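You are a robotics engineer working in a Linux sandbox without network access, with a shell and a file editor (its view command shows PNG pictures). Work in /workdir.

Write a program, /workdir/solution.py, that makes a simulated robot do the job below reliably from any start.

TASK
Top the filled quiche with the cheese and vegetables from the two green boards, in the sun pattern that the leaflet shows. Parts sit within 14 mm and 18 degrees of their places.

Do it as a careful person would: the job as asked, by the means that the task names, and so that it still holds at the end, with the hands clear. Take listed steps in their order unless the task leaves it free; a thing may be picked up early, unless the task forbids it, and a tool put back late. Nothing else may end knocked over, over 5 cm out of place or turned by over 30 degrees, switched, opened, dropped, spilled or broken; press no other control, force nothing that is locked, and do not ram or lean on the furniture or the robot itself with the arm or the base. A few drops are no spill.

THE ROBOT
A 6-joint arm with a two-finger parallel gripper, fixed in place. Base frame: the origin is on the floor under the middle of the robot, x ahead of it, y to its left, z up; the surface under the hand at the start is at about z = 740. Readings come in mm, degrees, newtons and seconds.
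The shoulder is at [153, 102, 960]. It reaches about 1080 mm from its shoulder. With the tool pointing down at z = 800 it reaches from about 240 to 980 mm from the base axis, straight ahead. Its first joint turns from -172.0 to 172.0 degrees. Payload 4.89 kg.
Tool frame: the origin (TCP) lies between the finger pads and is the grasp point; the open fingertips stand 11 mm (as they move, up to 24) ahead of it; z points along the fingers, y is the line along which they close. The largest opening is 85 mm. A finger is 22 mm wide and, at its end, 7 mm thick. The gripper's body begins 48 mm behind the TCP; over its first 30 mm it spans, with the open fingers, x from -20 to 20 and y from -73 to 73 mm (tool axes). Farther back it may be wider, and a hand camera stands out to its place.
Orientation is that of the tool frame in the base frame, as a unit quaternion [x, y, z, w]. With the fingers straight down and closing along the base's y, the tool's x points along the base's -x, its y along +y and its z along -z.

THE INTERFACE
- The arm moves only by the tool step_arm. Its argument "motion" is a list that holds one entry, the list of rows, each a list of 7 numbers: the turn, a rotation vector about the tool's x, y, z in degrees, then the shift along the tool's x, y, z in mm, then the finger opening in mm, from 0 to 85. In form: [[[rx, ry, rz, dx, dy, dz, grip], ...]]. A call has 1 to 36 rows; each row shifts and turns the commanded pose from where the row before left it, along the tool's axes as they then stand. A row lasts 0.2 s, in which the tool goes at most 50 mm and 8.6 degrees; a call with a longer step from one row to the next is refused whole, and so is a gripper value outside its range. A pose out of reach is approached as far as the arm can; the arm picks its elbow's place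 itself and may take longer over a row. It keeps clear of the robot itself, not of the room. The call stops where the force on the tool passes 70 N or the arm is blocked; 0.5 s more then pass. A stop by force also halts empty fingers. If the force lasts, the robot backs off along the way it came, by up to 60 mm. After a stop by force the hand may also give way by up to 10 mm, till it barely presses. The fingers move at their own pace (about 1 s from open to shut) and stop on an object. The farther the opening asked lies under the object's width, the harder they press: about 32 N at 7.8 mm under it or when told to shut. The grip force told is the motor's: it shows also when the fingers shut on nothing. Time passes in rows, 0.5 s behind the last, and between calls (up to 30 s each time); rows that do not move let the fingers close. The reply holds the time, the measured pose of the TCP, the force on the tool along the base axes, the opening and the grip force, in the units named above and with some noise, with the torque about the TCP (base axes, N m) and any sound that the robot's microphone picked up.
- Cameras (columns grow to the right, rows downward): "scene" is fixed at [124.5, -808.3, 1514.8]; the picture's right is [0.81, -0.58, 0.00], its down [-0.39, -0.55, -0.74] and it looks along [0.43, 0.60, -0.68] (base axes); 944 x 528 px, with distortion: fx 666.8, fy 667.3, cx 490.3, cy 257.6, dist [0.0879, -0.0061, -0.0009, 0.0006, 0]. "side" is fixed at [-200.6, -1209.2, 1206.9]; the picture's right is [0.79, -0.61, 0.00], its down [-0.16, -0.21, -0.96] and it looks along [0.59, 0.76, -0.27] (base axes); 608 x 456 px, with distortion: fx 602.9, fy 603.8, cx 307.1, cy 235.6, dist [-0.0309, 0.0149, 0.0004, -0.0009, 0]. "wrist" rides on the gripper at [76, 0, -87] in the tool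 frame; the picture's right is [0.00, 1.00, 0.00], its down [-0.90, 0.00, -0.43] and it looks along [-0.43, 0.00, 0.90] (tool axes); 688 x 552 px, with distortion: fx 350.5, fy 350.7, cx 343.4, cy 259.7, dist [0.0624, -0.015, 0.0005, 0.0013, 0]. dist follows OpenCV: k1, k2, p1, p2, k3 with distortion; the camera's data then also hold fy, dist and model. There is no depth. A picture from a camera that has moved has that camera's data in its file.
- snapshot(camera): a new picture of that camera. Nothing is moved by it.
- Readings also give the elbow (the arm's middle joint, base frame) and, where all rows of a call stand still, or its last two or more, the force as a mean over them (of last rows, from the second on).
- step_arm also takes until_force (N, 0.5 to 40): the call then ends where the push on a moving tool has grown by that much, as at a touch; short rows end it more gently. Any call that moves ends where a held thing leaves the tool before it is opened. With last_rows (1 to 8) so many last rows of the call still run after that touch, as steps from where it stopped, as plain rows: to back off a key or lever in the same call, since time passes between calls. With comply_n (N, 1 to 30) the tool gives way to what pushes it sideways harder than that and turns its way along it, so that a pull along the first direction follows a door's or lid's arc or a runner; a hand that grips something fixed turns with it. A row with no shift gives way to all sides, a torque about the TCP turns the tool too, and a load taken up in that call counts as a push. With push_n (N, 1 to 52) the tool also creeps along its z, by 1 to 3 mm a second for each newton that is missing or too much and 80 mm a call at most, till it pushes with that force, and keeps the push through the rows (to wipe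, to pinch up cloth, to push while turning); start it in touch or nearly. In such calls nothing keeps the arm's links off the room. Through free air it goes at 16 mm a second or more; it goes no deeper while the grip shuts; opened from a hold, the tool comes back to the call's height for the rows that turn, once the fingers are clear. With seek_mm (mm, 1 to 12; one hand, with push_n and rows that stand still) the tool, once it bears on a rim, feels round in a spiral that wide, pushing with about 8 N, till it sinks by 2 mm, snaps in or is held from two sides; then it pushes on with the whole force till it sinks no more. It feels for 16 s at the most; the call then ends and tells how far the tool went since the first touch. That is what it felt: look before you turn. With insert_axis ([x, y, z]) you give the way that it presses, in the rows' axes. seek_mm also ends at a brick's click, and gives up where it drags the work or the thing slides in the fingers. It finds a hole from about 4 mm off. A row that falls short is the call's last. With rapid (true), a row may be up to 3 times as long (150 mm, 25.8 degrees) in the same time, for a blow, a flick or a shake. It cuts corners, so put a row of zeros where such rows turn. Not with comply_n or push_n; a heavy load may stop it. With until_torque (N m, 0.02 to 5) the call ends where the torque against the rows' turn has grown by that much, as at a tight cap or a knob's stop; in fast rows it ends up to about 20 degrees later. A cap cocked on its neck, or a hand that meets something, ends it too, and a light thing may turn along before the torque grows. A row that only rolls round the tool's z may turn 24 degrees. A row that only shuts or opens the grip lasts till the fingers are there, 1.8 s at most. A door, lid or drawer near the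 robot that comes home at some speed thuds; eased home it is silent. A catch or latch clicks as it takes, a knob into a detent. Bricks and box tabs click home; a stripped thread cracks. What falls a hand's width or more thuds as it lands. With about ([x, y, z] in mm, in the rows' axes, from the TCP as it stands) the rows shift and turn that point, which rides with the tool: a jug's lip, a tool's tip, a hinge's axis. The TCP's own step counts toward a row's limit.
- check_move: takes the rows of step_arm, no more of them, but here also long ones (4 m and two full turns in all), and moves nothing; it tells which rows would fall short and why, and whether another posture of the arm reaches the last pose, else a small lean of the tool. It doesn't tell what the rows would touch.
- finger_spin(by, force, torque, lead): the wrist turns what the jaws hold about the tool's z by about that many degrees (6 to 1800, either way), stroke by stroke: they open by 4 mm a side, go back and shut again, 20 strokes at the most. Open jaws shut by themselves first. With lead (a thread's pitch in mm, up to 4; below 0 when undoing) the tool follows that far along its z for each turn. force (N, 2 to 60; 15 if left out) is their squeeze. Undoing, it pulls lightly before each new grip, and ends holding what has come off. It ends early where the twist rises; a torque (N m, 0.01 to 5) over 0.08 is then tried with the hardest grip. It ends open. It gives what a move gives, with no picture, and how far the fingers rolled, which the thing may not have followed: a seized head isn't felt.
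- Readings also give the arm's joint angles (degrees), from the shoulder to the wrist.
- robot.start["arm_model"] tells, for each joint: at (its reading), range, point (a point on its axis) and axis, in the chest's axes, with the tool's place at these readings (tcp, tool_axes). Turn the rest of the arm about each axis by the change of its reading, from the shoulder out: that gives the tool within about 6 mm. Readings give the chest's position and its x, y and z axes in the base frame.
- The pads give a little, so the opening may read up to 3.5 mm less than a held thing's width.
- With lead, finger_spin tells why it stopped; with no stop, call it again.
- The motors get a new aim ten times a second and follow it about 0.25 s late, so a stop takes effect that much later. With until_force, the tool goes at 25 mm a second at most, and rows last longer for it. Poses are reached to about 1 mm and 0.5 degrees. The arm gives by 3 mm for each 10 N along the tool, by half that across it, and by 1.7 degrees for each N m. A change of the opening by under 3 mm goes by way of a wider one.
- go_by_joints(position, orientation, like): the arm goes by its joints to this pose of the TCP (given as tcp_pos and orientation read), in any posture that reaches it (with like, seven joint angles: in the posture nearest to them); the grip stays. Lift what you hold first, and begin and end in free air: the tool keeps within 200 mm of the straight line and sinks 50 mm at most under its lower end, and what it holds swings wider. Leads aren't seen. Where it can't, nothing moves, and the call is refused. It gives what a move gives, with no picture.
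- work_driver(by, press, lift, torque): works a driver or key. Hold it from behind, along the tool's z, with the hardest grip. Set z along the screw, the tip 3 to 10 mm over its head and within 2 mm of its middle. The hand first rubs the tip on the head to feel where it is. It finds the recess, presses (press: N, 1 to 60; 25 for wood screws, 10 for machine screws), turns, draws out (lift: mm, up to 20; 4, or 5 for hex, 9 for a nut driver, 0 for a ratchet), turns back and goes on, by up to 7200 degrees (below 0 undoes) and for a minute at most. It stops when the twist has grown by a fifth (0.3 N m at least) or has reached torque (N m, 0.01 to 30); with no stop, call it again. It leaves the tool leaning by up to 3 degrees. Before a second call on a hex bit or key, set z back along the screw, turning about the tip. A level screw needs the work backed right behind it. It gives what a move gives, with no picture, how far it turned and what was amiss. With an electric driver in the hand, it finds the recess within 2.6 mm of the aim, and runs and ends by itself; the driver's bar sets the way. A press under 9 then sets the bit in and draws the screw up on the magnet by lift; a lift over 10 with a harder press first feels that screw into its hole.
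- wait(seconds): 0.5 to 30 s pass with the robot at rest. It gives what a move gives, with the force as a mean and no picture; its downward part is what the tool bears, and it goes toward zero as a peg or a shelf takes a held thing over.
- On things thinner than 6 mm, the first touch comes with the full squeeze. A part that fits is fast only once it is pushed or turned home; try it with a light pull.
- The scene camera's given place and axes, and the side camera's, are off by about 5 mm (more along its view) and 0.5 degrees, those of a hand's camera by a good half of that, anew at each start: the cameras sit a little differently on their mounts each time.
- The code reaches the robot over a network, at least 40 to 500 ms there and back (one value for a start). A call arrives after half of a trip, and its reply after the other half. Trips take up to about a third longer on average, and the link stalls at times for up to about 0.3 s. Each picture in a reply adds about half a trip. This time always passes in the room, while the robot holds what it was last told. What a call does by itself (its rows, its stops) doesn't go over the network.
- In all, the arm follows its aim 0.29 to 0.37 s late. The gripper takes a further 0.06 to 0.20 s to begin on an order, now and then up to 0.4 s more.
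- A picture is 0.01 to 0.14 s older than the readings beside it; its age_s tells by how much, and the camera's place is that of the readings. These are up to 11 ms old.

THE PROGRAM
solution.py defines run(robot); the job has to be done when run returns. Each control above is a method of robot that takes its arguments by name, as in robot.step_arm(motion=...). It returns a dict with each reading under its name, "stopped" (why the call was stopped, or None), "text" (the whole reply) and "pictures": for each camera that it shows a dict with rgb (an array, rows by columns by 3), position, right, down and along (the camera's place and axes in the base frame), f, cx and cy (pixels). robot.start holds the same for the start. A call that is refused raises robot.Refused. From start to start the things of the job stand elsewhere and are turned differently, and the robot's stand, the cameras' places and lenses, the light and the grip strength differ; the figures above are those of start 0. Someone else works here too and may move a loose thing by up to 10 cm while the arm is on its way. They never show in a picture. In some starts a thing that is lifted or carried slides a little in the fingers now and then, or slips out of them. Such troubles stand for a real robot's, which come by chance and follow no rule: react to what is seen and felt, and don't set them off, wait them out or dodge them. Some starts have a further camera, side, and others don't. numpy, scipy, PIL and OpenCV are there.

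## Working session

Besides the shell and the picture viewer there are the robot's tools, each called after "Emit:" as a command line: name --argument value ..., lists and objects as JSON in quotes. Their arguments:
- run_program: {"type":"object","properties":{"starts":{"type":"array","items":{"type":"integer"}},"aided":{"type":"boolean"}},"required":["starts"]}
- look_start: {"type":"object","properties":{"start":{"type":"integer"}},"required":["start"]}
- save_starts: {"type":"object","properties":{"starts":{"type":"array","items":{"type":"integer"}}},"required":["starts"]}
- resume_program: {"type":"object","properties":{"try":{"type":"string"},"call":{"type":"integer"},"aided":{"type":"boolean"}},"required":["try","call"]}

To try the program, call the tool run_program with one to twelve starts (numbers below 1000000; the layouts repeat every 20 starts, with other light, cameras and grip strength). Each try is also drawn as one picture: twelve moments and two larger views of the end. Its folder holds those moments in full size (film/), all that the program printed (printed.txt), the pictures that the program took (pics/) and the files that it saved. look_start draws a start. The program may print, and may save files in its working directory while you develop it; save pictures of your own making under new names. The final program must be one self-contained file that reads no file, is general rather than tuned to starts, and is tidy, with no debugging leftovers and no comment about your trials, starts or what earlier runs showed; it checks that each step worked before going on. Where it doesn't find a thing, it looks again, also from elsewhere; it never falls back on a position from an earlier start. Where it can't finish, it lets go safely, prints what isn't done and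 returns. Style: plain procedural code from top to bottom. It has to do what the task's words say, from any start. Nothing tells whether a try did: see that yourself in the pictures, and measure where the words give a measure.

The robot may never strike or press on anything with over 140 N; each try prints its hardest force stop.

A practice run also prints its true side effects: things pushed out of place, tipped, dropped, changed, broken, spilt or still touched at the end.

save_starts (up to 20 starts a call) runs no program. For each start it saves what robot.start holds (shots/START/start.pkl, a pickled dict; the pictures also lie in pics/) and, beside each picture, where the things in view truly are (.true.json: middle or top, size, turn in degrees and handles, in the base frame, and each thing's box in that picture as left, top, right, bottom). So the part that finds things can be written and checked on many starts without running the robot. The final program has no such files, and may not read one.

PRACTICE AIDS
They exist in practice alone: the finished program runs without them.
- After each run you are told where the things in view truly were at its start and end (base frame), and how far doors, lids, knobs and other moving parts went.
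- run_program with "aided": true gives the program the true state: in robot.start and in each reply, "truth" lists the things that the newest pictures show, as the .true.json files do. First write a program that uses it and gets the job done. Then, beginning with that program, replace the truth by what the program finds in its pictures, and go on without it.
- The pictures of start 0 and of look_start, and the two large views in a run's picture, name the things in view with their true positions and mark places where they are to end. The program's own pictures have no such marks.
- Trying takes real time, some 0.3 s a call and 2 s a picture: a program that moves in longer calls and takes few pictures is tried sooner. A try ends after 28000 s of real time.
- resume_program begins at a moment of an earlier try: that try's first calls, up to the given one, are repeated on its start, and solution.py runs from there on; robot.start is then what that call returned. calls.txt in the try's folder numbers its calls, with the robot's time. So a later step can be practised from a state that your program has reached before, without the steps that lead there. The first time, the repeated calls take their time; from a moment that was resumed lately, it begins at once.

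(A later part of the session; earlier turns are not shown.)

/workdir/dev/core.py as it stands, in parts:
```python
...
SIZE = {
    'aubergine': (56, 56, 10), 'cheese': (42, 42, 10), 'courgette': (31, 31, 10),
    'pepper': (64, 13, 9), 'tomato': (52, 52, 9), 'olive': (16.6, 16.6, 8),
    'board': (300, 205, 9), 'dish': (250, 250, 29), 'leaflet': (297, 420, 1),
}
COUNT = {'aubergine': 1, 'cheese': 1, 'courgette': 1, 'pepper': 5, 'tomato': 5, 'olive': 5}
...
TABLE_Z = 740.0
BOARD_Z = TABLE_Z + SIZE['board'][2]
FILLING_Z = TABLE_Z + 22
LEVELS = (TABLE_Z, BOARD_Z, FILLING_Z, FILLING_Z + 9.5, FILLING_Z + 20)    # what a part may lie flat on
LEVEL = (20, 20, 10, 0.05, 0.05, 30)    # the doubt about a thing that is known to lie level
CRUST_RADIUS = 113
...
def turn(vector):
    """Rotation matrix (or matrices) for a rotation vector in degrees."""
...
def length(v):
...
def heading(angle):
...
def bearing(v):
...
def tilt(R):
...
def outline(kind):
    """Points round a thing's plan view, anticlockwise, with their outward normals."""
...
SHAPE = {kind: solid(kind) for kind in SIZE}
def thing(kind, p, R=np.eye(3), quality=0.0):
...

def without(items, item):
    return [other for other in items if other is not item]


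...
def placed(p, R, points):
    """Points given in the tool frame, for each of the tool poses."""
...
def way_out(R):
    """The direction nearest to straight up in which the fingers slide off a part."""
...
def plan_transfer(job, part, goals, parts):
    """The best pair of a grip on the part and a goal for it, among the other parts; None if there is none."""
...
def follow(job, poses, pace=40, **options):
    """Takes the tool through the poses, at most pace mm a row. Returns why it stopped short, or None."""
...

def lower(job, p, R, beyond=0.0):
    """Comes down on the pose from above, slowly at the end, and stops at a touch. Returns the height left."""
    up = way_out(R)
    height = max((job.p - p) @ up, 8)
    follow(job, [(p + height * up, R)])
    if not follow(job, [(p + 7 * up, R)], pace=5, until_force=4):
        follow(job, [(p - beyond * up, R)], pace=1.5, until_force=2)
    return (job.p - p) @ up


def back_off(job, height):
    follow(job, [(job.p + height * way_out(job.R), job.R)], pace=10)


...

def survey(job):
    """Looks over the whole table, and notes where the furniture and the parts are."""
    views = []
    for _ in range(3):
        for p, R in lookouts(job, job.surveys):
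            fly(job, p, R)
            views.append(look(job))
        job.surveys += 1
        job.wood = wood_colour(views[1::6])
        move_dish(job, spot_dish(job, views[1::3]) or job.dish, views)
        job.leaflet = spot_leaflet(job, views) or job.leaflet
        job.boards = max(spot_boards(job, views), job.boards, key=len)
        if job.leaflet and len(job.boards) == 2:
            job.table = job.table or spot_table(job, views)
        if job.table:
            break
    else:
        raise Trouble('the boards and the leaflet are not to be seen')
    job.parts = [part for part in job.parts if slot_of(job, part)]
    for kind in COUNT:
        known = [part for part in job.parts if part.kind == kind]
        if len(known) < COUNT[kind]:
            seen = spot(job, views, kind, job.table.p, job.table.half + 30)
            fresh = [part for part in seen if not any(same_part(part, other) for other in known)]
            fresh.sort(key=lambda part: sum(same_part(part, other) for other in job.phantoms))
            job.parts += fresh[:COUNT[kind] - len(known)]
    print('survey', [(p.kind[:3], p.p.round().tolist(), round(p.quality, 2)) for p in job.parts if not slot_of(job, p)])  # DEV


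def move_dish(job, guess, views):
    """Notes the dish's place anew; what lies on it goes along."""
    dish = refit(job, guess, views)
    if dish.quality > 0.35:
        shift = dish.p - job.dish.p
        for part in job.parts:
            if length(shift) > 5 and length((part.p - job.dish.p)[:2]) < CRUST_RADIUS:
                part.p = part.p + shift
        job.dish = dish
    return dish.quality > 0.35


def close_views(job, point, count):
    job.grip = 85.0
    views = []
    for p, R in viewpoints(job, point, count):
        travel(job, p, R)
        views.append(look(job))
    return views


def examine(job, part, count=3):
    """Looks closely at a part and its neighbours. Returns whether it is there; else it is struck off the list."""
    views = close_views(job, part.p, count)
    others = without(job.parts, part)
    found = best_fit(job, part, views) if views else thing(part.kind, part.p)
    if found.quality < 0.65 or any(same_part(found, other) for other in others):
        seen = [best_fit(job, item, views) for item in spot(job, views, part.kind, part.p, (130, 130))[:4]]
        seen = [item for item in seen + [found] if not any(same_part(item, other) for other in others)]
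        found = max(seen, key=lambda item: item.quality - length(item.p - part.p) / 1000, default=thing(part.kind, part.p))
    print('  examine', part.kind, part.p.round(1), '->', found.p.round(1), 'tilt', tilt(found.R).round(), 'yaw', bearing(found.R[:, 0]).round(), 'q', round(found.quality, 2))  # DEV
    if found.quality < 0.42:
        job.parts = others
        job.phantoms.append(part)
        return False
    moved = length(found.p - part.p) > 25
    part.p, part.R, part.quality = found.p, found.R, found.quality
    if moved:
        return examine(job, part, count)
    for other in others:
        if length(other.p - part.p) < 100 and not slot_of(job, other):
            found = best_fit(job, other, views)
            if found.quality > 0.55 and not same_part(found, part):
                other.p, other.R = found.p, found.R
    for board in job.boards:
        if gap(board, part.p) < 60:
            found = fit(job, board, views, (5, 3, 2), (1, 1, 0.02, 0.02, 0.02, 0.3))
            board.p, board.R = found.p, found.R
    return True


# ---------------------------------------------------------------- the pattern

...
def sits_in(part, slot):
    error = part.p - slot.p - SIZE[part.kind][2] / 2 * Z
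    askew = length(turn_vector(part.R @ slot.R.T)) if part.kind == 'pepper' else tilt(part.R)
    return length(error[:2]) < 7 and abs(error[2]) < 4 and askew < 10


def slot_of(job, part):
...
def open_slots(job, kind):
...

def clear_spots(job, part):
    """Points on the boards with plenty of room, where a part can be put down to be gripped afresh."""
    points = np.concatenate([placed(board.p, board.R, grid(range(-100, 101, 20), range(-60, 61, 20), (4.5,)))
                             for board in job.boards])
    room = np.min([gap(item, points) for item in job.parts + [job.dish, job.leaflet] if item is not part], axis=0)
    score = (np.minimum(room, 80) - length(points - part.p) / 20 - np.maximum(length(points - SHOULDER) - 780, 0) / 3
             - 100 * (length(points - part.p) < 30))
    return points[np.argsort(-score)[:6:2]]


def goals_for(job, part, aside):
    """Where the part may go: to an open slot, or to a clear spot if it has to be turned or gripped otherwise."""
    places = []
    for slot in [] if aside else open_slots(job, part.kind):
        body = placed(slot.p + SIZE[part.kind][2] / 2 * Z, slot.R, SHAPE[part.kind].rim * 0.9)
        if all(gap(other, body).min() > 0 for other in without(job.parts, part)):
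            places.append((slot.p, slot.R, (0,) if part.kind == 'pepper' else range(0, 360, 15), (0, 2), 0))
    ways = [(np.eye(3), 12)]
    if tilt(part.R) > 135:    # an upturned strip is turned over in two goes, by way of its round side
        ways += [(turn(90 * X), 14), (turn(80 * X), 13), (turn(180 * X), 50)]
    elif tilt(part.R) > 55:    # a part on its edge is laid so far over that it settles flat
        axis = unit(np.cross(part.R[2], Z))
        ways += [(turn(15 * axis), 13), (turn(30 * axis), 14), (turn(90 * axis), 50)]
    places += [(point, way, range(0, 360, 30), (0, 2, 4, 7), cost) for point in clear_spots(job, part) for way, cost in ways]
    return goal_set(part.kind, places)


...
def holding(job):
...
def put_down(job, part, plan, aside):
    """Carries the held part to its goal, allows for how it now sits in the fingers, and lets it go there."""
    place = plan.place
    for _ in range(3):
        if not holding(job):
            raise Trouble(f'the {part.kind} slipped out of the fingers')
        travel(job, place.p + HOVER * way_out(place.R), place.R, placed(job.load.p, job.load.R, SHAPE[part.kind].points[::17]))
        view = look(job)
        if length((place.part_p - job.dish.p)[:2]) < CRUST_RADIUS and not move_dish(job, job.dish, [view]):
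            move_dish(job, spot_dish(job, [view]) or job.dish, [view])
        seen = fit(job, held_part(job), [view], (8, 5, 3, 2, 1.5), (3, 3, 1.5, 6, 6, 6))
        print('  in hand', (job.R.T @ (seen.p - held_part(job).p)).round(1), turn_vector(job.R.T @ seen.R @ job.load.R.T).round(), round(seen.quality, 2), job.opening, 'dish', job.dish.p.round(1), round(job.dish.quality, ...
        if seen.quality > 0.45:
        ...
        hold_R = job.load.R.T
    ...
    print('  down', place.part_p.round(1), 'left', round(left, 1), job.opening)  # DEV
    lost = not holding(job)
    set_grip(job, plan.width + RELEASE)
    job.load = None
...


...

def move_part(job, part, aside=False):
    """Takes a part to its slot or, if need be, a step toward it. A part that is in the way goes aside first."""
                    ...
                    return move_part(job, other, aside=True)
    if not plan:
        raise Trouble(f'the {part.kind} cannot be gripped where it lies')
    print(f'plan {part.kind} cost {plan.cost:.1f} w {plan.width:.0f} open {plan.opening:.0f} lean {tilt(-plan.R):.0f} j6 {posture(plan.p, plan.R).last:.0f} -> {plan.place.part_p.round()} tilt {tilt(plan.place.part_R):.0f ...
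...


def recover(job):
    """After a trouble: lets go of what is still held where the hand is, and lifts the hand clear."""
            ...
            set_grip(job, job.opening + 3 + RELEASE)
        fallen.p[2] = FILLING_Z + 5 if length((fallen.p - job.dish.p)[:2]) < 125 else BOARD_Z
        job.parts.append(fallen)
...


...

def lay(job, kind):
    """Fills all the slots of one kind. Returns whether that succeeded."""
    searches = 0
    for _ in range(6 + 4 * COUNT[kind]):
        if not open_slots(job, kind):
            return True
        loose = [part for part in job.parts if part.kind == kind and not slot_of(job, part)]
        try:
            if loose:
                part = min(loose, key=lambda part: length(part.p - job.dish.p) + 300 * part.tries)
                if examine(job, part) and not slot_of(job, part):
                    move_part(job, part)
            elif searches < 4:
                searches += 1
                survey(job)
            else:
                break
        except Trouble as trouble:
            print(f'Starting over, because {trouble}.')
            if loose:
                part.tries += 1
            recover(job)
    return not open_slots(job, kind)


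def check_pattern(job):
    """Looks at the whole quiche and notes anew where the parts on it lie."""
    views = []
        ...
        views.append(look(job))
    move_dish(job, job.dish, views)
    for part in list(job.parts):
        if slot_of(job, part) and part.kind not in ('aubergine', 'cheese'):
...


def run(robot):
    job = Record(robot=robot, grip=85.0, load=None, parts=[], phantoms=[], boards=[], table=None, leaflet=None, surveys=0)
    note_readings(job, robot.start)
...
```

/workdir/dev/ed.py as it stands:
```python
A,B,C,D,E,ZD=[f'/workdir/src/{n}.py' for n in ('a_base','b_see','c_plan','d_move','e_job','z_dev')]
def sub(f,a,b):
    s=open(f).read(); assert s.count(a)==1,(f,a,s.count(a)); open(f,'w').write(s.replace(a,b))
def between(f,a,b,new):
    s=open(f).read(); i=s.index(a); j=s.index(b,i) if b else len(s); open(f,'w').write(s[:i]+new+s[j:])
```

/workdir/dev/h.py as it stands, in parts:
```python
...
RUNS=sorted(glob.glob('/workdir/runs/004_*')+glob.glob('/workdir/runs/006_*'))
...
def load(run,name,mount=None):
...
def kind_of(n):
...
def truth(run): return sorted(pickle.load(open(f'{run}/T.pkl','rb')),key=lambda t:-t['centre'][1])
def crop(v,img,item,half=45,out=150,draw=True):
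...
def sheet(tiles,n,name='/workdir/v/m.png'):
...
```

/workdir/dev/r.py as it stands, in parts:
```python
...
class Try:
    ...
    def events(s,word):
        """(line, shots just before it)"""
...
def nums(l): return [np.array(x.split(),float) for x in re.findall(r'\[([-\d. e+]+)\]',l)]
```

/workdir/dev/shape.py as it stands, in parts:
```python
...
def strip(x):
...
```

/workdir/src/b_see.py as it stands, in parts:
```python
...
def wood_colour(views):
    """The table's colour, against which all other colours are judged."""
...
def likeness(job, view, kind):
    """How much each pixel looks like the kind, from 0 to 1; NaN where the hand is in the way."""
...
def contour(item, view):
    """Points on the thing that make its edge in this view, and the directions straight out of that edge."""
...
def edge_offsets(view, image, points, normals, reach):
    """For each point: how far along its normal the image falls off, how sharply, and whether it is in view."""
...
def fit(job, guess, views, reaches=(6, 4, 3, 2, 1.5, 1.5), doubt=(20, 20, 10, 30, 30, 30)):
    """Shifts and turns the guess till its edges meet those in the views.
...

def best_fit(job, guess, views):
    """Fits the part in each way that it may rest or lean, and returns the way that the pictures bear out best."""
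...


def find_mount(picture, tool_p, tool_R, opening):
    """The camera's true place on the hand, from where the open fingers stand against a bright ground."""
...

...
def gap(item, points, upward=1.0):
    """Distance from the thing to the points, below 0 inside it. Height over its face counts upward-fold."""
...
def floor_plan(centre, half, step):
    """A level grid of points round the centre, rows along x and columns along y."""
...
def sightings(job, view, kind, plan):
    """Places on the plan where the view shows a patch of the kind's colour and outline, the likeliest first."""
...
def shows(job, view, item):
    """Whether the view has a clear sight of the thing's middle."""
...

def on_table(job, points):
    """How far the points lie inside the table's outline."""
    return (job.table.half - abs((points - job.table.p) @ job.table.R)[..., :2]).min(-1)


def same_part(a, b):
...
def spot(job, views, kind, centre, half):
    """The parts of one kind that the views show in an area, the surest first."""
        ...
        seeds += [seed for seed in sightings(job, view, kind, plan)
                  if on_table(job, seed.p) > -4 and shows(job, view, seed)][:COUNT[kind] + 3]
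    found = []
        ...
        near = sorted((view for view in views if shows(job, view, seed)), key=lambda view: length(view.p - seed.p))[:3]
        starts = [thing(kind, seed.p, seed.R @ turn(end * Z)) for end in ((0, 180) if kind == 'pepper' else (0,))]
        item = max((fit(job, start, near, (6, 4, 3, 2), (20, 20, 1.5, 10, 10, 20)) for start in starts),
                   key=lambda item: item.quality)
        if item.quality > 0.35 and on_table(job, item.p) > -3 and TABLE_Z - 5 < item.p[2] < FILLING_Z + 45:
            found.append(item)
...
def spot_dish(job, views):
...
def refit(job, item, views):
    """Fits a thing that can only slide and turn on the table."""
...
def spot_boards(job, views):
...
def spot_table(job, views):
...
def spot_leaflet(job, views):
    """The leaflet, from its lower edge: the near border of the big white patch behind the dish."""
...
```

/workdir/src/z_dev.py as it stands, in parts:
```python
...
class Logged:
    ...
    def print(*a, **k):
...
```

```bash
cd /workdir/dev; cat > t15.py <<'EOF'
# collects pepper cases for the chirality test
from r import *
cases=[]
for run in RUNS:
    V=[load(run,'sv1')]; job=Record(wood=wood_colour(V)); job.dish=spot_dish(job,V)
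    for i,t in enumerate(truth(run)):
        if kind_of(t['name'])!='pepper' or 45<t['tilt']<135: continue
        W=[load(run,f'p{i:02d}_{j}') for j in range(3) if os.path.exists(f'{run}/p{i:02d}_{j}.pkl')]
        if W: cases.append((run[-7:]+f'_{i}',job,W,np.array(t['centre'],float),t['yaw'],t['tilt']))
for name in sys.argv[1:]:
  T=Try(name); T.job.dish=spot_dish(T.job,[T.view(3)])
  for l,ks in T.events('examine pepper'):
    ks=ks[-3:]; g=nums(l)[1]; t=[t for k in ks for t in T.shots[k].truth if t.kind=='pepper' and length(t.p-g)<15]
    if not t or 45<t[0].tilt<135: continue
    t=t[0]; cases.append((name[-7:]+f'_{ks[0]}'+'D'*int(length((g-T.job.dish.p)[:2])<120),T.job,[T.view(k) for k in ks],t.p,t.yaw,t.tilt))
out=[]
for n,job,W,p,yaw,tl in cases:
    R=turn(yaw*Z)@turn(180*(tl>90)*X)
    a=fit(job,thing('pepper',p,R),W); b=fit(job,thing('pepper',p,R@turn(180*Y)),W)
    for v in W:
        likeness(job,v,'pepper'); v.d=None; v.free=None; v.colour=None; v.maps={'pepper':v.maps['pepper']}
    out.append((n,W,a,b))
pickle.dump(out,open('/tmp/chir.pkl','wb')); print(len(out))
EOF
python t15.py 011_start20 011_start21 011_start38
cat > t16.py <<'EOF'
from r import *
C=pickle.load(open('/tmp/chir.pkl','rb'))
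def misfit(item,views,xmin=25,reach=2.5,cap=1.0):
    tot=[]
    for view in views:
        points,normals=contour(item,view); off,st,seen=edge_offsets(view,view.maps['pepper'],points,normals,reach)
        x=(points-item.p)@item.R[:,0]
        for end in (x>xmin,x<-xmin):
            m=end&seen
            if m.sum()<8 or not seen[end].all(): tot.append(np.nan); continue
            A=normals[m]; r=off[m]-A@np.linalg.lstsq(A,off[m],rcond=0.05)[0]
            tot.append(np.minimum(abs(r),cap).mean())
    return np.array(tot)
def report(name,m):
    m=np.array(m); o=np.argsort(m)[:4]; print(name,'mean/std %.2f'%(m.mean()/m.std()),'mean %.3f'%m.mean(),[(C[k][0],round(m[k],3)) for k in o])
report('q',[a.quality-b.quality for n,W,a,b in C])
for xmin in (22,26,28):
  for cap in (0.6,1.5):
    report(f'res {xmin} {cap}',[np.nanmean(misfit(b,W,xmin,cap=cap)-misfit(a,W,xmin,cap=cap)) for n,W,a,b in C])
EOF
python t16.py
```

```text
88
q mean/std 2.43 mean 0.104 [('start38_100D', np.float64(-0.008)), ('start38_79', np.float64(0.016)), ('start28_10', np.float64(0.028)), ('start38_81', np.float64(0.028))]
res 22 0.6 mean/std 2.94 mean 0.137 [('start20_48D', np.float64(0.022)), ('start21_76', np.float64(0.037)), ('start38_36D', np.float64(0.049)), ('_start1_5', np.float64(0.051))]
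res 22 1.5 mean/std 4.02 mean 0.313 [('start20_48D', np.float64(0.053)), ('start38_34D', np.float64(0.125)), ('start27_15', np.float64(0.158)), ('_start1_5', np.float64(0.168))]
res 26 0.6 mean/std 3.14 mean 0.153 [('start20_48D', np.float64(0.026)), ('start28_10', np.float64(0.052)), ('_start1_5', np.float64(0.065)), ('start38_36D', np.float64(0.069))]
res 26 1.5 mean/std 3.95 mean 0.313 [('start20_48D', np.float64(0.045)), ('_start1_5', np.float64(0.168)), ('start28_10', np.float64(0.171)), ('start38_100D', np.float64(0.184))]
res 28 0.6 mean/std 3.24 mean 0.158 [('start20_48D', np.float64(0.023)), ('start38_100D', np.float64(0.056)), ('start28_10', np.float64(0.064)), ('start38_34D', np.float64(0.065))]
res 28 1.5 mean/std 3.84 mean 0.292 [('start20_48D', np.float64(0.026)), ('_start1_5', np.float64(0.153)), ('start38_79', np.float64(0.166)), ('start38_100D', np.float64(0.168))]
```

```bash
cd /workdir/dev; cat >> t16.py <<'EOF'
for xmin in (18,24):
  for cap in (2.5,):
   for reach in (2.5,3.5):
    report(f'res {xmin} {cap} {reach}',[np.nanmean(misfit(b,W,xmin,reach,cap=cap)-misfit(a,W,xmin,reach,cap=cap)) for n,W,a,b in C])
m=[np.nanmean(misfit(b,W,24,cap=2.5)-misfit(a,W,24,cap=2.5)) for n,W,a,b in C]; tiles=[]
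for k in np.argsort(m)[:4]:
    n,W,a,b=C[k]; print(n,misfit(a,W,24,cap=2.5).round(2),misfit(b,W,24,cap=2.5).round(2))
    for v in W[:2]: tiles+=[crop(v,v.rgb,a,38,out=300),crop(v,v.maps['pepper'],a,38,out=300)]
sheet(tiles,4)
EOF
python t16.py | tail -8
```

```text
res 18 2.5 2.5 mean/std 4.08 mean 0.309 [('start38_34D', np.float64(0.072)), ('start20_48D', np.float64(0.095)), ('start27_15', np.float64(0.146)), ('start21_76', np.float64(0.182))]
res 18 2.5 3.5 mean/std 3.71 mean 0.362 [('start38_34D', np.float64(0.07)), ('start20_48D', np.float64(0.119)), ('start21_76', np.float64(0.127)), ('start27_15', np.float64(0.131))]
res 24 2.5 2.5 mean/std 4.00 mean 0.307 [('start20_48D', np.float64(0.058)), ('_start1_5', np.float64(0.163)), ('start28_10', np.float64(0.178)), ('start38_79', np.float64(0.182))]
res 24 2.5 3.5 mean/std 4.01 mean 0.364 [('start20_48D', np.float64(0.093)), ('start27_15', np.float64(0.168)), ('start38_34D', np.float64(0.191)), ('_start1_5', np.float64(0.193))]
start20_48D [0.6  0.24 0.47 0.37] [0.57 0.37 0.62 0.35]
_start1_5 [0.42 0.2  0.34 0.43 0.79 0.29] [0.68 0.36 0.66 0.31 0.8  0.64]
start28_10 [0.44 0.34 0.39 0.5  0.4  0.26] [0.67 0.3  0.68 0.37 0.89 0.49]
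start38_79 [0.22 0.45 0.28  nan] [0.65 0.38  nan 0.3 ]
```

View /workdir/v/m.png

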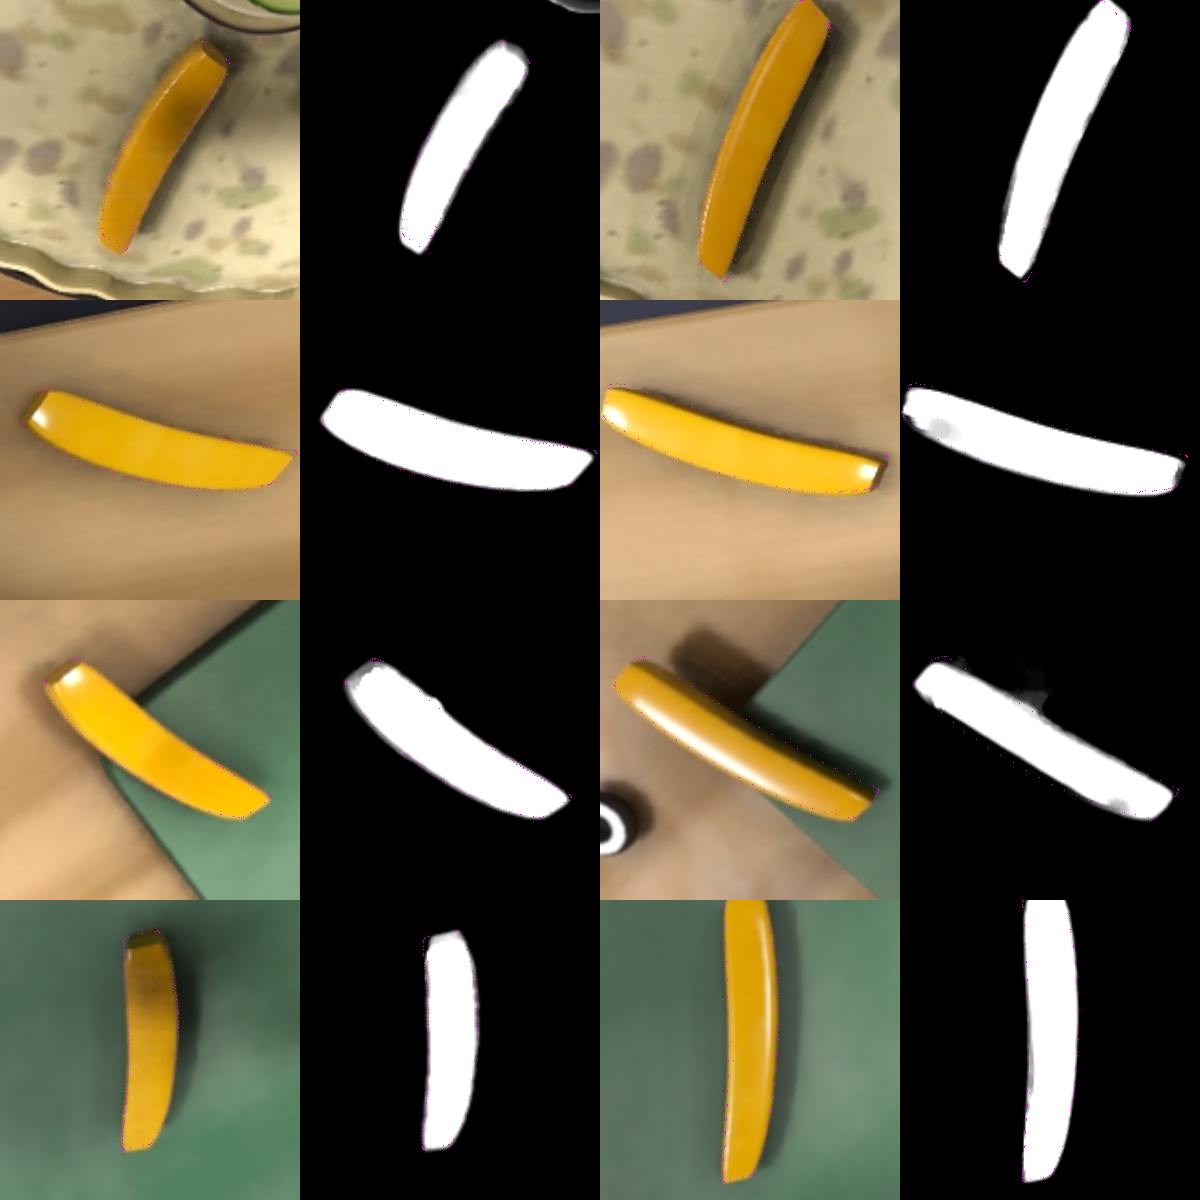

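```bash
cd /workdir; for r in 20 21 38; do awk '/^  down/ {split($0,a,"left"); split(a[2],b," "); if (b[1]>3) {print p4; print p3; print p2; print p1; print $0; print ""}} {if ($0 !~ /TRUTH/) {p4=p3; p3=p2; p2=p1; p1=substr($0,1,175)}}' runs/011_start$r/log.txt; done; grep -B12 -A3 'Starting over' runs/011_start21/log.txt | grep -v TRUTH | cut -c1-200
```

```text
  in hand [ 1.5  0.2 -0.2] [ 1. -3.  0.] 0.62 51.4 dish [ 638.1 -111.7  754.5] 0.81
    [276 step t=406.7 tcp=[575.1, -158.7, 812.1] F=[0.4, 0.1, -0.3] op=51.4 ff=23.5 rows=1 g=46.0 uf=None  ]
    [277 step t=408.4 tcp=[576.1, -157.3, 793.4] F=[0.0, -0.3, -0.5] op=51.4 ff=23.2 rows=5 g=46.0 uf=4  ]
    [278 step t=409.6 tcp=[576.1, -157.0, 792.3] F=[-0.4, -0.2, 0.5] op=51.4 ff=22.9 rows=9 g=46.0 uf=2 stopped in row 3: the force on the tool changed by as much as was asked
  down [ 576.2 -156.7  766.5] left 8.4 51.4

  in hand [1.8 0.1 0.9] [-0.  4. -0.] 0.8 51.3 dish [ 636.7 -112.4  754.5] 0.78
    [354 step t=519.4 tcp=[662.7, -34.0, 817.1] F=[-0.4, 0.5, 0.0] op=51.3 ff=23.4 rows=1 g=46.0 uf=None  ]
    [355 step t=521.4 tcp=[661.9, -34.8, 789.8] F=[0.0, 0.8, -0.3] op=51.3 ff=23.4 rows=6 g=46.0 uf=4  ]
    [356 step t=522.7 tcp=[662.2, -34.6, 788.3] F=[0.3, 0.6, 0.3] op=51.3 ff=23.2 rows=6 g=46.0 uf=2 stopped in row 3: the force on the tool changed by as much as was asked; t
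  down [660.4 -39.6 766.5] left 4.3 51.3

  in hand [ 2.4 -0.8  0.5] [-4.  2. -0.] 0.57 51.3 dish [676.  -99.2 754.5] 0.96
    [389 step t=655.2 tcp=[700.4, -28.2, 813.9] F=[0.0, 0.0, 0.4] op=51.3 ff=10.7 rows=1 g=46.0 uf=None  ]
    [390 step t=657.2 tcp=[700.5, -28.4, 792.4] F=[0.9, 0.6, 0.3] op=51.3 ff=11.1 rows=5 g=46.0 uf=4  ]
    [391 step t=658.9 tcp=[701.0, -28.5, 788.2] F=[-0.5, -0.9, -0.6] op=51.3 ff=11.0 rows=8 g=46.0 uf=2 stopped in row 5: the force on the tool changed by as much as was asked
  down [699.6 -26.4 766.5] left 3.9 51.3

  in hand [-0.1  0.2  0. ] [0. 0. 0.] 0.98 17.7 dish [776.1 -49.4 754.5] 0.98
    [512 step t=740.2 tcp=[856.8, -51.4, 829.2] F=[-0.2, 0.1, 0.0] op=17.7 ff=23.0 rows=1 g=10.6 uf=None  ]
    [513 step t=742.0 tcp=[856.1, -50.9, 805.3] F=[0.1, -0.2, 0.8] op=17.7 ff=23.1 rows=5 g=10.6 uf=4  ]
    [514 step t=743.6 tcp=[856.8, -50.1, 802.6] F=[0.7, 0.4, 0.7] op=17.7 ff=23.1 rows=7 g=10.6 uf=2 stopped in row 5: the force on the tool changed by as much as was asked; t
  down [853.1 -49.4 775. ] left 4.1 17.7

plan tomato cost 3.2 w 52 open 70 lean 0 j6 -5 -> [ 698. -174.  766.] tilt 0 lean 0 cost 1.7 drop 0
    [335 step t=562.6 tcp=[781.7, 267.6, 803.4] F=[-0.4, 0.1, -0.4] op=70.1 ff=0.0 rows=3 g=70.0 uf=None  ]
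    [336 snap]
  hover [-0.2  0.1  0. ] 0.72
    [337 step t=564.2 tcp=[781.7, 267.5, 803.4] F=[0.2, 0.0, 0.0] op=70.1 ff=0.1 rows=1 g=70.0 uf=None  ]
    [338 step t=566.0 tcp=[781.8, 266.4, 777.8] F=[0.0, -0.4, -0.7] op=70.1 ff=0.0 rows=5 g=70.0 uf=4  ]
    [339 step t=568.0 tcp=[779.9, 267.1, 773.2] F=[0.4, -0.3, -0.7] op=70.1 ff=0.0 rows=5 g=70.0 uf=2  ]
    [340 step t=569.8 tcp=[779.9, 267.0, 773.2] F=[-0.1, 0.1, 0.4] op=51.2 ff=10.6 rows=2 g=46.0 uf=None  ]
  left 1.5 grip 46.0 51.2
    [341 step t=571.4 tcp=[781.0, 265.0, 801.8] F=[-0.7, -1.0, 0.0] op=51.2 ff=10.8 rows=3 g=46.0 uf=None  ]
    [342 step t=573.8 tcp=[741.2, 56.4, 822.8] F=[-0.7, -2.5, 1.1] op=46.1 ff=0.0 rows=12 g=46.0 uf=None stopped in row 8: the held thing left the tool; the commanded pose is now the measured one ]
Starting over, because the move ended early (stopped in row 8: the held thing left the tool; the commanded pose is now the measured one).
    [343 step t=575.3 tcp=[740.8, 60.8, 851.9] F=[0.7, 0.9, 0.1] op=46.1 ff=0.0 rows=3 g=46.0 uf=None  ]
    [344 step t=576.9 tcp=[730.2, 54.9, 817.8] F=[-0.4, -0.1, 0.9] op=85.4 ff=0.0 rows=3 g=85.0 uf=None  ]
    [345 snap]
```

```bash
cd /workdir; python - <<'EOF'
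import json,glob
for s in range(20):
    for f in sorted(glob.glob(f'shots/{s}/pics/*.true.json')):
        d=json.load(open(f)); T=d if isinstance(d,list) else d.get('things',d)
        q=[t for t in T if 'quiche' in t['name']]
        if q: print(s,q[0]['centre'],q[0]['yaw'],end=' | '); break
print(); print(q[0])
EOF
for r in 20 21 38; do python - <<EOF
import re,numpy as np
for l in open('runs/011_start$r/log.txt'):
    if l.startswith('  examine'):
        a,b=[np.array(x.split(),float) for x in re.findall(r'\[([-\d. ]+)\]',l)]
        if np.linalg.norm(a-b)>8: print($r,l.strip())
EOF
done
```

```text
0 [637.0, -112.0, 754.0] -86.0 | 1 [676.0, -100.0, 754.0] -90.0 | 2 [687.0, -60.0, 754.0] -95.0 | 3 [626.0, 0.0, 754.0] -90.0 | 4 [776.0, 0.0, 754.0] -90.0 | 5 [749.0, -43.0, 754.0] -87.0 | 6 [726.0, -100.0, 754.0] -90.0 | 7 [744.0, -94.0, 754.0] -92.0 | 8 [759.0, -105.0, 754.0] -89.0 | 9 [726.0, 0.0, 754.0] -90.0 | 10 [626.0, 0.0, 754.0] -90.0 | 11 [676.0, -150.0, 754.0] -90.0 | 12 [711.0, -5.0, 754.0] 1.0 | 13 [772.0, 16.0, 754.0] -90.0 | 14 [767.0, -34.0, 754.0] -89.0 | 15 [776.0, 50.0, 754.0] -90.0 | 16 [667.0, -47.0, 754.0] -84.0 | 17 [678.0, -58.0, 754.0] -91.0 | 18 [776.0, -50.0, 754.0] -90.0 | 19 [750.0, -84.0, 754.0] -92.0 | 
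{'name': 'filled quiche', 'centre': [750.0, -84.0, 754.0], 'size': [250.0, 250.0, 29.0], 'yaw': -92.0, 'tilt': 0, 'foot_top_z': [740.0, 769.0], 'box': [434, 224, 594, 329]}
21 examine tomato [741.3  56.4 749. ] -> [747.9  82.  753.7] tilt 0.0 yaw -0.0 q 0.91
21 examine olive [ 522.9 -177.1  735.8] -> [ 522.7 -174.2  744.3] tilt 0.0 yaw -2.0 q 0.95
38 examine pepper [704.3 -49.9 766.5] -> [700.5 -50.5 776.7] tilt 72.0 yaw 179.0 q 0.75
38 examine olive [715.8 -83.3 766.6] -> [ 814.6 -127.2  764.5] tilt 14.0 yaw 0.0 q 0.59
38 examine olive [749.6  74.  760.9] -> [758.  -37.9 761.1] tilt 44.0 yaw 13.0 q 0.58
```

```bash
cd /workdir; grep -h '^survey' runs/011_start38/log.txt | sed 's/.*tom/tom/' | cut -c1-400;  grep -v '^    \[' runs/011_start38/log.txt | grep -E 'examine olive|survey' | sed 's/  */ /g' | cut -c1-100 | tail -12; ls runs/011_start38/pics | tail -3
```

```text
tom', [708.0, 344.0, 750.0], 0.94), ('oli', [882.0, -322.0, 753.0], 0.99), ('oli', [566.0, -408.0, 748.0], 0.98), ('oli', [614.0, -468.0, 748.0], 0.9), ('oli', [834.0, -209.0, 748.0], 0.85), ('oli', [1339.0, -480.0, 749.0], 0.67)]
survey [('oli', [1339.0, -326.0, 749.0], 0.67)]
survey [('oli', [898.0, 582.0, 749.0], 0.49)]
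survey [('oli', [716.0, -83.0, 767.0], 0.58)]
survey [('oli', [750.0, 74.0, 761.0], 0.63)]
 examine olive [ 798.9 -122.6 775. ] -> [ 797.4 -121.8 775.9] tilt 0.0 yaw 3.0 q 0.88
 examine olive [1339.3 -480.2 749.2] -> [1339.3 -480.2 749.2] tilt 0.0 yaw 0.0 q 0.0
survey [('oli', [1339.0, -326.0, 749.0], 0.67)]
 examine olive [1339.1 -325.8 749.3] -> [1339.1 -325.8 749.3] tilt 0.0 yaw 0.0 q 0.0
survey [('oli', [898.0, 582.0, 749.0], 0.49)]
 examine olive [898.4 582. 749.2] -> [900.5 584. 746.4] tilt 90.0 yaw -12.0 q 0.08
survey [('oli', [716.0, -83.0, 767.0], 0.58)]
 examine olive [715.8 -83.3 766.6] -> [ 814.6 -127.2 764.5] tilt 14.0 yaw 0.0 q 0.59
 examine olive [ 814.6 -127.2 764.5] -> [ 810.3 -125.7 761.5] tilt 55.0 yaw 11.0 q 0.2
survey [('oli', [750.0, 74.0, 761.0], 0.63)]
 examine olive [749.6 74. 760.9] -> [758. -37.9 761.1] tilt 44.0 yaw 13.0 q 0.58
 examine olive [758. -37.9 761.1] -> [755.9 -36.5 763.5] tilt 61.0 yaw 46.0 q 0.22
997_wrist.png
999_wrist.json
999_wrist.png
```

```bash
cd /workdir/dev; python - <<'EOF'
from ed import *
sub(A,"FILLING_Z = TABLE_Z + 22\n","FILLING_Z = TABLE_Z + 22.5\n")
sub(A,"LEVELS = (TABLE_Z, BOARD_Z, FILLING_Z, FILLING_Z + 9.5, FILLING_Z + 20)","LEVELS = (TABLE_Z, BOARD_Z, FILLING_Z, FILLING_Z + 10, FILLING_Z + 20)")
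between(B,"def best_fit","def find_mount",'''def resting_ways(kind):
    """The turns in which a part that points along x may lie on a level ground."""
    if kind == 'pepper':
        return [turn(end * Z) @ turn(roll * X) for roll in (0, 180, 90, -90) for end in (0, 180)]
    return [np.eye(3)] + [turn(90 * heading(a)) for a in range(0, 180, 45) if kind == 'olive']


def end_misfit(job, strip, views):
    """How far the two ends of a pepper strip differ in shape from what each view shows."""
    misfits = []
    for view in views:
        points, normals = contour(strip, view)
        offset, _, seen = edge_offsets(view, likeness(job, view, strip.kind), points, normals, 3)
        along = (points - strip.p) @ strip.R[:, 0]
        for end in (along > 22, along < -22):
            if end.sum() > 7 and seen[end].all():
                shift = np.linalg.lstsq(normals[end], offset[end], rcond=0.05)[0]
                misfits.append(np.minimum(abs(offset[end] - normals[end] @ shift), 2).mean())
    return np.mean(misfits or [1.0])


def best_fit(job, guess, views):
    """Fits the part in each way that it may rest or lean, and returns the way that the pictures bear out best."""
    kind, level = guess.kind, turn(bearing(guess.R[:, 0]) * Z)
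    rests = resting_ways(kind)
    leans = rests if kind == 'pepper' else [turn(30 * heading(a)) for a in range(0, 360, 72)]
    rest = surest(fit(job, thing(kind, guess.p, level @ way), views, doubt=LEVEL) for way in rests)
    lean = surest(fit(job, start, views) for start in [thing(kind, guess.p, level @ way) for way in leans] + [rest, guess])
    underside = rest.p[2] + (SHAPE[kind].points @ rest.R[2]).min()
    borne = np.abs(underside - np.array(LEVELS)).min() < 2.5
    best = lean if lean.quality > rest.quality + (0.12 if borne else 0.0) else rest
    if kind == 'pepper':    # only the slant of its ends tells which face is up
        twin = fit(job, thing(kind, best.p, best.R @ turn(180 * Y)), views, (2, 2, 1.5), (3, 3, 1, 0.5, 0.5, 3))
        twin.quality = best.quality
        m = [round(end_misfit(job, strip, views), 2) for strip in (best, twin)]  # DEV
        best = min(best, twin, key=lambda strip: end_misfit(job, strip, views) - 0.02 * strip.R[2, 2])
        job.margin = m  # DEV
    elif best.R[2, 2] < 0:
        best.R = best.R @ turn(180 * X)
    best.dbg=(rest.quality,lean.quality,borne)  # DEV
    return best


''')
sub(A,'''def without(items, item):''','''def surest(items):
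    return max(items, key=lambda item: item.quality)


def without(items, item):''')
EOF
cat > t17.py <<'EOF'
from r import *
T=Try(sys.argv[1]); job=T.job; kind=sys.argv[2]
V=[T.view(k) for k in range(2,8)]; job.dish=spot_dish(job,V[1::3]); job.boards=spot_boards(job,V); job.table=spot_table(job,V); job.leaflet=spot_leaflet(job,V)
print(job.table); t=time.time()
print([(p.p.round().tolist(),round(p.quality,2),tilt(p.R).round()) for p in spot(job,V,kind,job.table.p,job.table.half+30)],time.time()-t)
it=thing(kind,[float(x) for x in sys.argv[3:6]]); tiles=[]
plan=floor_plan(np.r_[it.p[:2],BOARD_Z],(30,30),1.5)
for v in V:
    if shows(job,v,it): tiles+=[crop(v,v.rgb,it,25,200,False),crop(v,likeness(job,v,kind),it,25,200,False)]; print([(s.p.round().tolist(),round(s.quality,2)) for s in sightings(job,v,kind,plan)])
sheet(tiles,len(tiles))
EOF
python t17.py 011_start38 olive 595 -342 749
```

```text
namespace(p=array([944.84606934, -17.23687744, 740.        ]), R=array([[1., 0., 0.],
       [0., 1., 0.],
       [0., 0., 1.]]), half=array([399., 600.]))
[([882.0, -322.0, 753.0], 0.99, np.float64(19.0)), ([566.0, -408.0, 748.0], 0.98, np.float64(1.0)), ([614.0, -467.0, 748.0], 0.91, np.float64(6.0)), ([835.0, -210.0, 747.0], 0.83, np.float64(23.0)), ([1339.0, -480.0, 749.0], 0.68, np.float64(15.0)), ([1340.0, -547.0, 749.0], 0.67, np.float64(16.0)), ([1339.0, -596.0, 749.0], 0.58, np.float64(11.0)), ([563.0, 583.0, 749.0], 0.53, np.float64(23.0)), ([600.0, -341.0, 750.0], 0.49, np.float64(2.0)), ([604.0, 584.0, 749.0], 0.48, np.float64(18.0)), ([642.0, 584.0, 749.0], 0.43, np.float64(17.0)), ([744.0, 584.0, 749.0], 0.43, np.float64(24.0)), ([799.0, 585.0, 749.0], 0.4, np.float64(20.0)), ([861.0, 584.0, 749.0], 0.39, np.float64(13.0)), ([584.0, 583.0, 749.0], 0.38, np.float64(21.0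)), ([674.0, 584.0, 749.0], 0.37, np.float64(13.0)), ([823.0, 584.0, 749.0], 0.36, np.float64(21.0)), ([924.0, 585.0, 749.0], 0.35, np.float64(12.0))] 1.3130598068237305
[([600.0, -342.0, 749.0], np.float64(0.54))]
[([592.0, -340.0, 749.0], np.float64(0.45))]
```

View /workdir/v/m.png

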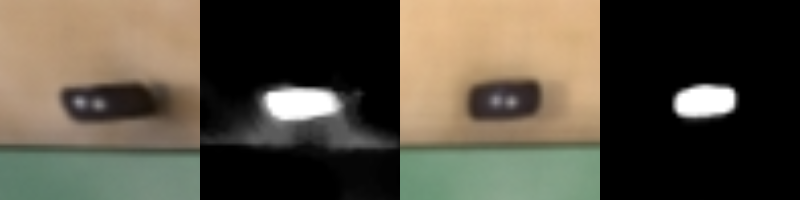

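```bash
cd /workdir/dev; python - <<'EOF'
from ed import *
sub(B,'''    """How far the points lie inside the table's outline."""
    return (job.table.half - abs((points - job.table.p) @ job.table.R)[..., :2]).min(-1)
''','''    """Whether the point is over the table, and not in the dark seam along the walls."""
    local = ((point - job.table.p) @ job.table.R)[:2]
    return (local > -job.table.half - 4).all() and (local < job.table.half - 15).all()
''')
sub(B,"def on_table(job, points):","def on_table(job, point):")
sub(B,"if on_table(job, seed.p) > -4 and shows","if on_table(job, seed.p) and shows")
sub(B,'''        starts = [thing(kind, seed.p, seed.R @ turn(end * Z)) for end in ((0, 180) if kind == 'pepper' else (0,))]
        item = max((fit(job, start, near, (6, 4, 3, 2), (20, 20, 1.5, 10, 10, 20)) for start in starts),
                   key=lambda item: item.quality)
        if item.quality > 0.35 and on_table(job, item.p) > -3 and''','''        starts = [thing(kind, seed.p, seed.R @ way) for way in resting_ways(kind)[:2 if kind == 'pepper' else None]]
        item = surest(fit(job, start, near, (6, 4, 3, 2), (20, 20, 1.5, 10, 10, 20)) for start in starts)
        if item.quality > 0.35 and on_table(job, item.p) and''')
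between(D,"def lower(","def back_off",'''def lower(job, p, R, beyond=0.0):
    """Comes down on the pose from above, slowly at the end, and stops at a touch. Returns the height left."""
    up = way_out(R)
    follow(job, [(p + max((job.p - p) @ up, 8) * up, R)])
    if not follow(job, [(p + 7 * up, R)], pace=5, until_force=4):
        follow(job, [(p - beyond * up, R)], pace=1.5, until_force=3)
    if (job.p - p) @ up > 2.5:    # a real touch stops it again
        follow(job, [(p, R)], pace=1.5, until_force=3)
    return (job.p - p) @ up


''')
sub(E,'''        move_dish(job, spot_dish(job, views[1::3]) or job.dish, views)
''','''        update_dish(job, views)
''')
sub(E,'''    job.parts = [part for part in job.parts if slot_of(job, part)]
    for kind in COUNT:
        known = [part for part in job.parts if part.kind == kind]
        if len(known) < COUNT[kind]:
            seen = spot(job, views, kind, job.table.p, job.table.half + 30)
            fresh = [part for part in seen if not any(same_part(part, other) for other in known)]
            fresh.sort(key=lambda part: sum(same_part(part, other) for other in job.phantoms))
            job.parts += fresh[:COUNT[kind] - len(known)]
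''','''    job.parts = [part for part in job.parts if slot_of(job, part)]
    for kind in COUNT:
        missing = len(open_slots(job, kind))
        if missing:
            seen = spot(job, views, kind, job.table.p, job.table.half + 30)
            fresh = [part for part in seen if not any(same_part(part, other) for other in job.parts)]
            fresh.sort(key=lambda part: 0.3 * times_missed(job, part) - part.quality)
            job.parts += fresh[:missing + 2 * (kind == wanted)]
''')
sub(E,'''def survey(job):
    """Looks over the whole table, and notes where the furniture and the parts are."""''','''def survey(job, wanted=None):
    """Looks over the whole table and notes where everything is; of a wanted kind, doubtful sightings too."""''')
between(E,"def move_dish","def close_views",'''def update_dish(job, views):
    """Notes the dish's place anew; if it has been shifted, what lies on it goes along."""
    dish = refit(job, job.dish, views)
    if dish.quality < 0.6:
        dish = surest([dish, spot_dish(job, views) or dish])
    if dish.quality > 0.4:
        shift = dish.p - job.dish.p
        for part in job.parts:
            if length(shift) > 5 and over_dish(job, part.p):
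                part.p = part.p + shift
        job.dish = dish


def over_dish(job, point):
    return length((point - job.dish.p)[:2]) < SIZE['dish'][0] / 2


def times_missed(job, part):
    """How often a close look has failed to confirm a part at this place."""
    return sum(same_part(part, other) for other in job.missed)


''')
between(E,"def examine","# ---------------------------------------------------------------- the pattern",'''def examine(job, part, count=3, follows=2):
    """Looks closely at a part and its neighbours. Returns whether it is there; else it is struck off the list."""
    views = close_views(job, part.p, count)
    others = without(job.parts, part)
    finds = [best_fit(job, part, views)] if views else []
    if views and (finds[0].quality < 0.65 or any(same_part(finds[0], other) for other in others)):
        finds += [best_fit(job, item, views) for item in spot(job, views, part.kind, part.p, (130, 130))[:4]]
    finds = [item for item in finds if item.quality > 0.5 - 0.07 * times_missed(job, item)
             and not any(same_part(item, other) for other in others)]
    if not finds:
        print('  examine', part.kind, part.p.round(1), '->', part.p.round(1), 'tilt 0 yaw 0 q 0 NONE')  # DEV
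        job.parts = others
        job.missed.append(part)
        return False
    found = max(finds, key=lambda item: item.quality - length(item.p - part.p) / 500)
    print('  examine', part.kind, part.p.round(1), '->', found.p.round(1), 'tilt', tilt(found.R).round(), 'yaw', bearing(found.R[:, 0]).round(), 'q', round(found.quality, 2), getattr(job, 'margin', '') if part.kind == 'pepper' else '')  # DEV
    moved = length(found.p - part.p) > 25
    part.p, part.R, part.quality = found.p, found.R, found.quality
    if moved and follows:
        return examine(job, part, count, follows - 1)
    for other in others:
        if length(other.p - part.p) < 100 and not slot_of(job, other):
            found = best_fit(job, other, views)
            if found.quality > 0.55 and not same_part(found, part):
                other.p, other.R = found.p, found.R
    for board in job.boards:
        if gap(board, part.p) < 60:
            found = fit(job, board, views, (5, 3, 2), (1, 1, 0.02, 0.02, 0.02, 0.3))
            board.p, board.R = found.p, found.R
    return True


''')
sub(E,"abs(error[2]) < 4 and askew < 10","abs(error[2]) < 4.5 and askew < 11")
sub(E,'''def clear_spots(job, part):''','''def blockers(job, part, slot):
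    """The stray parts that lie where this part would lie in the slot."""
    rim = SHAPE[part.kind].rim
    body = placed(slot.p + SIZE[part.kind][2] / 2 * Z, slot.R, np.r_[rim, 0.6 * rim, 0.2 * rim])
    return [other for other in without(job.parts, part) if gap(other, body).min() < 1 and not slot_of(job, other)]


def lying_on(job, part):
    """The parts that rest on top of this one."""
    return [other for other in without(job.parts, part) if other.p[2] > part.p[2] + 3
            and gap(part, placed(other.p, other.R, SHAPE[other.kind].points) - 4 * Z).min() < -1]


def clear_spots(job, part):''')
between(E,"    places = []\n    for slot in [] if aside","    if tilt(part.R) > 135",'''    yaws = (0,) if part.kind == 'pepper' else range(0, 360, 15)
    places = [(slot.p, slot.R, yaws, (0, 2), 0) for slot in open_slots(job, part.kind)
              if not aside and not blockers(job, part, slot)]
    ways = [(np.eye(3), 12 + 8 * part.tries * (tilt(part.R) < 55))]
''')
sub(E,'''        if length((place.part_p - job.dish.p)[:2]) < CRUST_RADIUS and not move_dish(job, job.dish, [view]):
            move_dish(job, spot_dish(job, [view]) or job.dish, [view])
''','''        if over_dish(job, place.part_p):
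            update_dish(job, [view])
''')
sub(E,"    lost = not holding(job)\n","")
between(E,"def move_part","    if not plan:\n        raise",'''def move_part(job, part, aside=False, depth=3):
    """Takes a part to its slot or, if need be, a step toward it. A part that is in the way goes aside first."""
    others = without(job.parts, part)
    goals = goals_for(job, part, aside)
    hindrances = lying_on(job, part)
    blocked = [blockers(job, part, slot) for slot in open_slots(job, part.kind)]
    if not aside and all(blocked):
        hindrances += sum(blocked, [])
    plan = None if hindrances and depth else plan_transfer(job, part, goals, others)
    if not hindrances and (not plan or plan.cost > 25):
        for other in sorted(others, key=lambda other: gap(other, part.p))[:2]:
            if gap(other, part.p) < 55 and not slot_of(job, other):
                freed = plan_transfer(job, part, goals, without(others, other))
                if freed and (not plan or freed.cost < plan.cost - 10):
                    hindrances.append(other)
    if hindrances and depth:
        if examine(job, hindrances[0]):
            move_part(job, hindrances[0], True, depth - 1)
        return
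''')
sub(E,"fallen.p[2] = FILLING_Z + 5 if length((fallen.p - job.dish.p)[:2]) < 125 else BOARD_Z","fallen.p[2] = FILLING_Z + 5 if over_dish(job, fallen.p) else BOARD_Z")
between(E,"def lay(","def check_pattern",'''def lay(job, kind):
    """Fills all the slots of one kind. Returns whether that succeeded."""
    searches = troubles = 0
    for _ in range(14 + 4 * COUNT[kind]):
        if not open_slots(job, kind) or searches > 5:
            break
        loose = [part for part in job.parts if part.kind == kind and not slot_of(job, part)]
        try:
            if loose and troubles < 3:
                part = min(loose, key=lambda part: length(part.p - job.dish.p) + 100 * part.tries - 300 * part.quality)
                try:
                    if examine(job, part) and not slot_of(job, part):
                        move_part(job, part)
                finally:
                    part.tries += 1
                troubles = 0
            else:
                searches, troubles = searches + 1, 0
                survey(job, kind)
        except Trouble as trouble:
            print(f'Starting over, because {trouble}.')
            troubles += 1
            recover(job)
    return not open_slots(job, kind)


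''')
sub(E,"    move_dish(job, job.dish, views)\n","    update_dish(job, views)\n")
sub(E,"phantoms=[]","missed=[]")
EOF
python t17.py 011_start38 olive 595 -342 749 | tail -3; (python mock.py 0 20 18 > /tmp/m1 &  python mock.py 0.01 9 27 >/tmp/m2; wait); cat /tmp/m1 /tmp/m2 | cut -c1-300
cat > t18.py <<'EOF'
from r import *
for name in sys.argv[1:]:
    T=Try(name); job=T.job; job.dish=spot_dish(job,[T.view(3)])
    ks=[k for k,s in enumerate(T.shots) if abs(s.tcp[2]-1050)<20 and k>8][:6]
    ks=[k for l,kk in T.events('examine olive') for k in kk if length((T.shots[k].tcp-job.dish.p)[:2])<140 and T.shots[k].tcp[2]<900][-4:]
    V=[T.view(k) for k in ks]
    for kind in ('aubergine','cheese','courgette'):
        t=[t for k in ks for t in T.shots[k].truth if t.kind==kind][0]
        f=fit(job,thing(kind,t.p+(2,-2,0)),V,(4,3,2,1.5),LEVEL); print(name,kind,(f.p-t.p).round(1),round(f.quality,2))
EOF
python t18.py 011_start20 011_start21 011_start38
```

```text
[([882.0, -322.0, 753.0], 0.99, np.float64(19.0)), ([566.0, -408.0, 748.0], 0.98, np.float64(1.0)), ([834.0, -209.0, 749.0], 0.97, np.float64(119.0)), ([614.0, -467.0, 749.0], 0.96, np.float64(111.0)), ([596.0, -341.0, 750.0], 0.92, np.float64(88.0)), ([1044.0, -59.0, 750.0], 0.4, np.float64(113.0))] 2.5723953247070312
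[([600.0, -342.0, 749.0], np.float64(0.54))]
[([592.0, -340.0, 749.0], np.float64(0.45))]
_start18 calls 388 shots 167 moves 22 cpu 37 ['The quiche is topped.']
_start20 calls 318 shots 137 moves 18 cpu 31 ['The quiche is topped.']
4_start9 calls 393 shots 166 moves 23 cpu 30 ['Starting over, because the move ended early (left the tool).', 'Starting over, because the move ended early (left the tool).', 'The quiche is topped.']
_start27 calls 406 shots 171 moves 25 cpu 32 ['Starting over, because the move ended early (left the tool).', 'Starting over, because the courgette slipped out of the fingers.', 'Starting over, because the move ended early (left the tool).', 'Starting over, because the tomato slipped out of the fing
011_start20 aubergine [ 0.   0.7 -0.9] 0.67
011_start20 cheese [-0.  -0.1  1.9] 0.04
011_start20 courgette [ 0.1 -0.3 -0.3] 0.82
011_start21 aubergine [-1.   0.7  0.4] 0.47
011_start21 cheese [-0.1 -0.9  3.2] 0.05
011_start21 courgette [-0.7  0.5  0.5] 0.82
011_start38 aubergine [ 0.  -0.7 -1. ] 0.42
011_start38 cheese [ 0.3 -0.6  3. ] 0.03
011_start38 courgette [-0.1 -0.5 -0.5] 0.72
```

```bash
cd /workdir/dev; cat > t19.py <<'EOF'
from r import *
tiles=[]
for name in sys.argv[2:]:
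    T=Try(name); job=T.job; job.dish=spot_dish(job,[T.view(3)])
    for kind in sys.argv[1].split(','):
        l,ks=T.events('examine '+kind)[1]; V=[T.view(k) for k in ks[-2:]]; t=[t for k in ks for t in T.shots[k].truth if t.kind==kind][-1]
        f=best_fit(job,thing(kind,t.p),V); print(name,kind,(f.p-t.p).round(1),tilt(f.R).round(),np.round(f.dbg,2))
        for v in V: tiles+=[crop(v,v.rgb,f,36,190),crop(v,likeness(job,v,kind),f,36,190)]
sheet(tiles,8)
EOF
python t19.py cheese,courgette 011_start20 011_start21 011_start38
```

```text
011_start20 cheese [-0.2  0.7  0.9] 0.0 [0.64 0.64 1.  ]
011_start20 courgette [ 0.2  0.2 -1.6] 0.0 [0.72 0.82 1.  ]
011_start21 cheese [-1.   0.4  0.8] 0.0 [0.58 0.59 1.  ]
011_start21 courgette [-0.2  0.4 -2.1] 0.0 [0.7  0.81 1.  ]
011_start38 cheese [-0.3  0.6 -0.1] 0.0 [0.63 0.64 1.  ]
011_start38 courgette [ 0.4  0.7 -1.6] 6.0 [0.55 0.7  1.  ]
```

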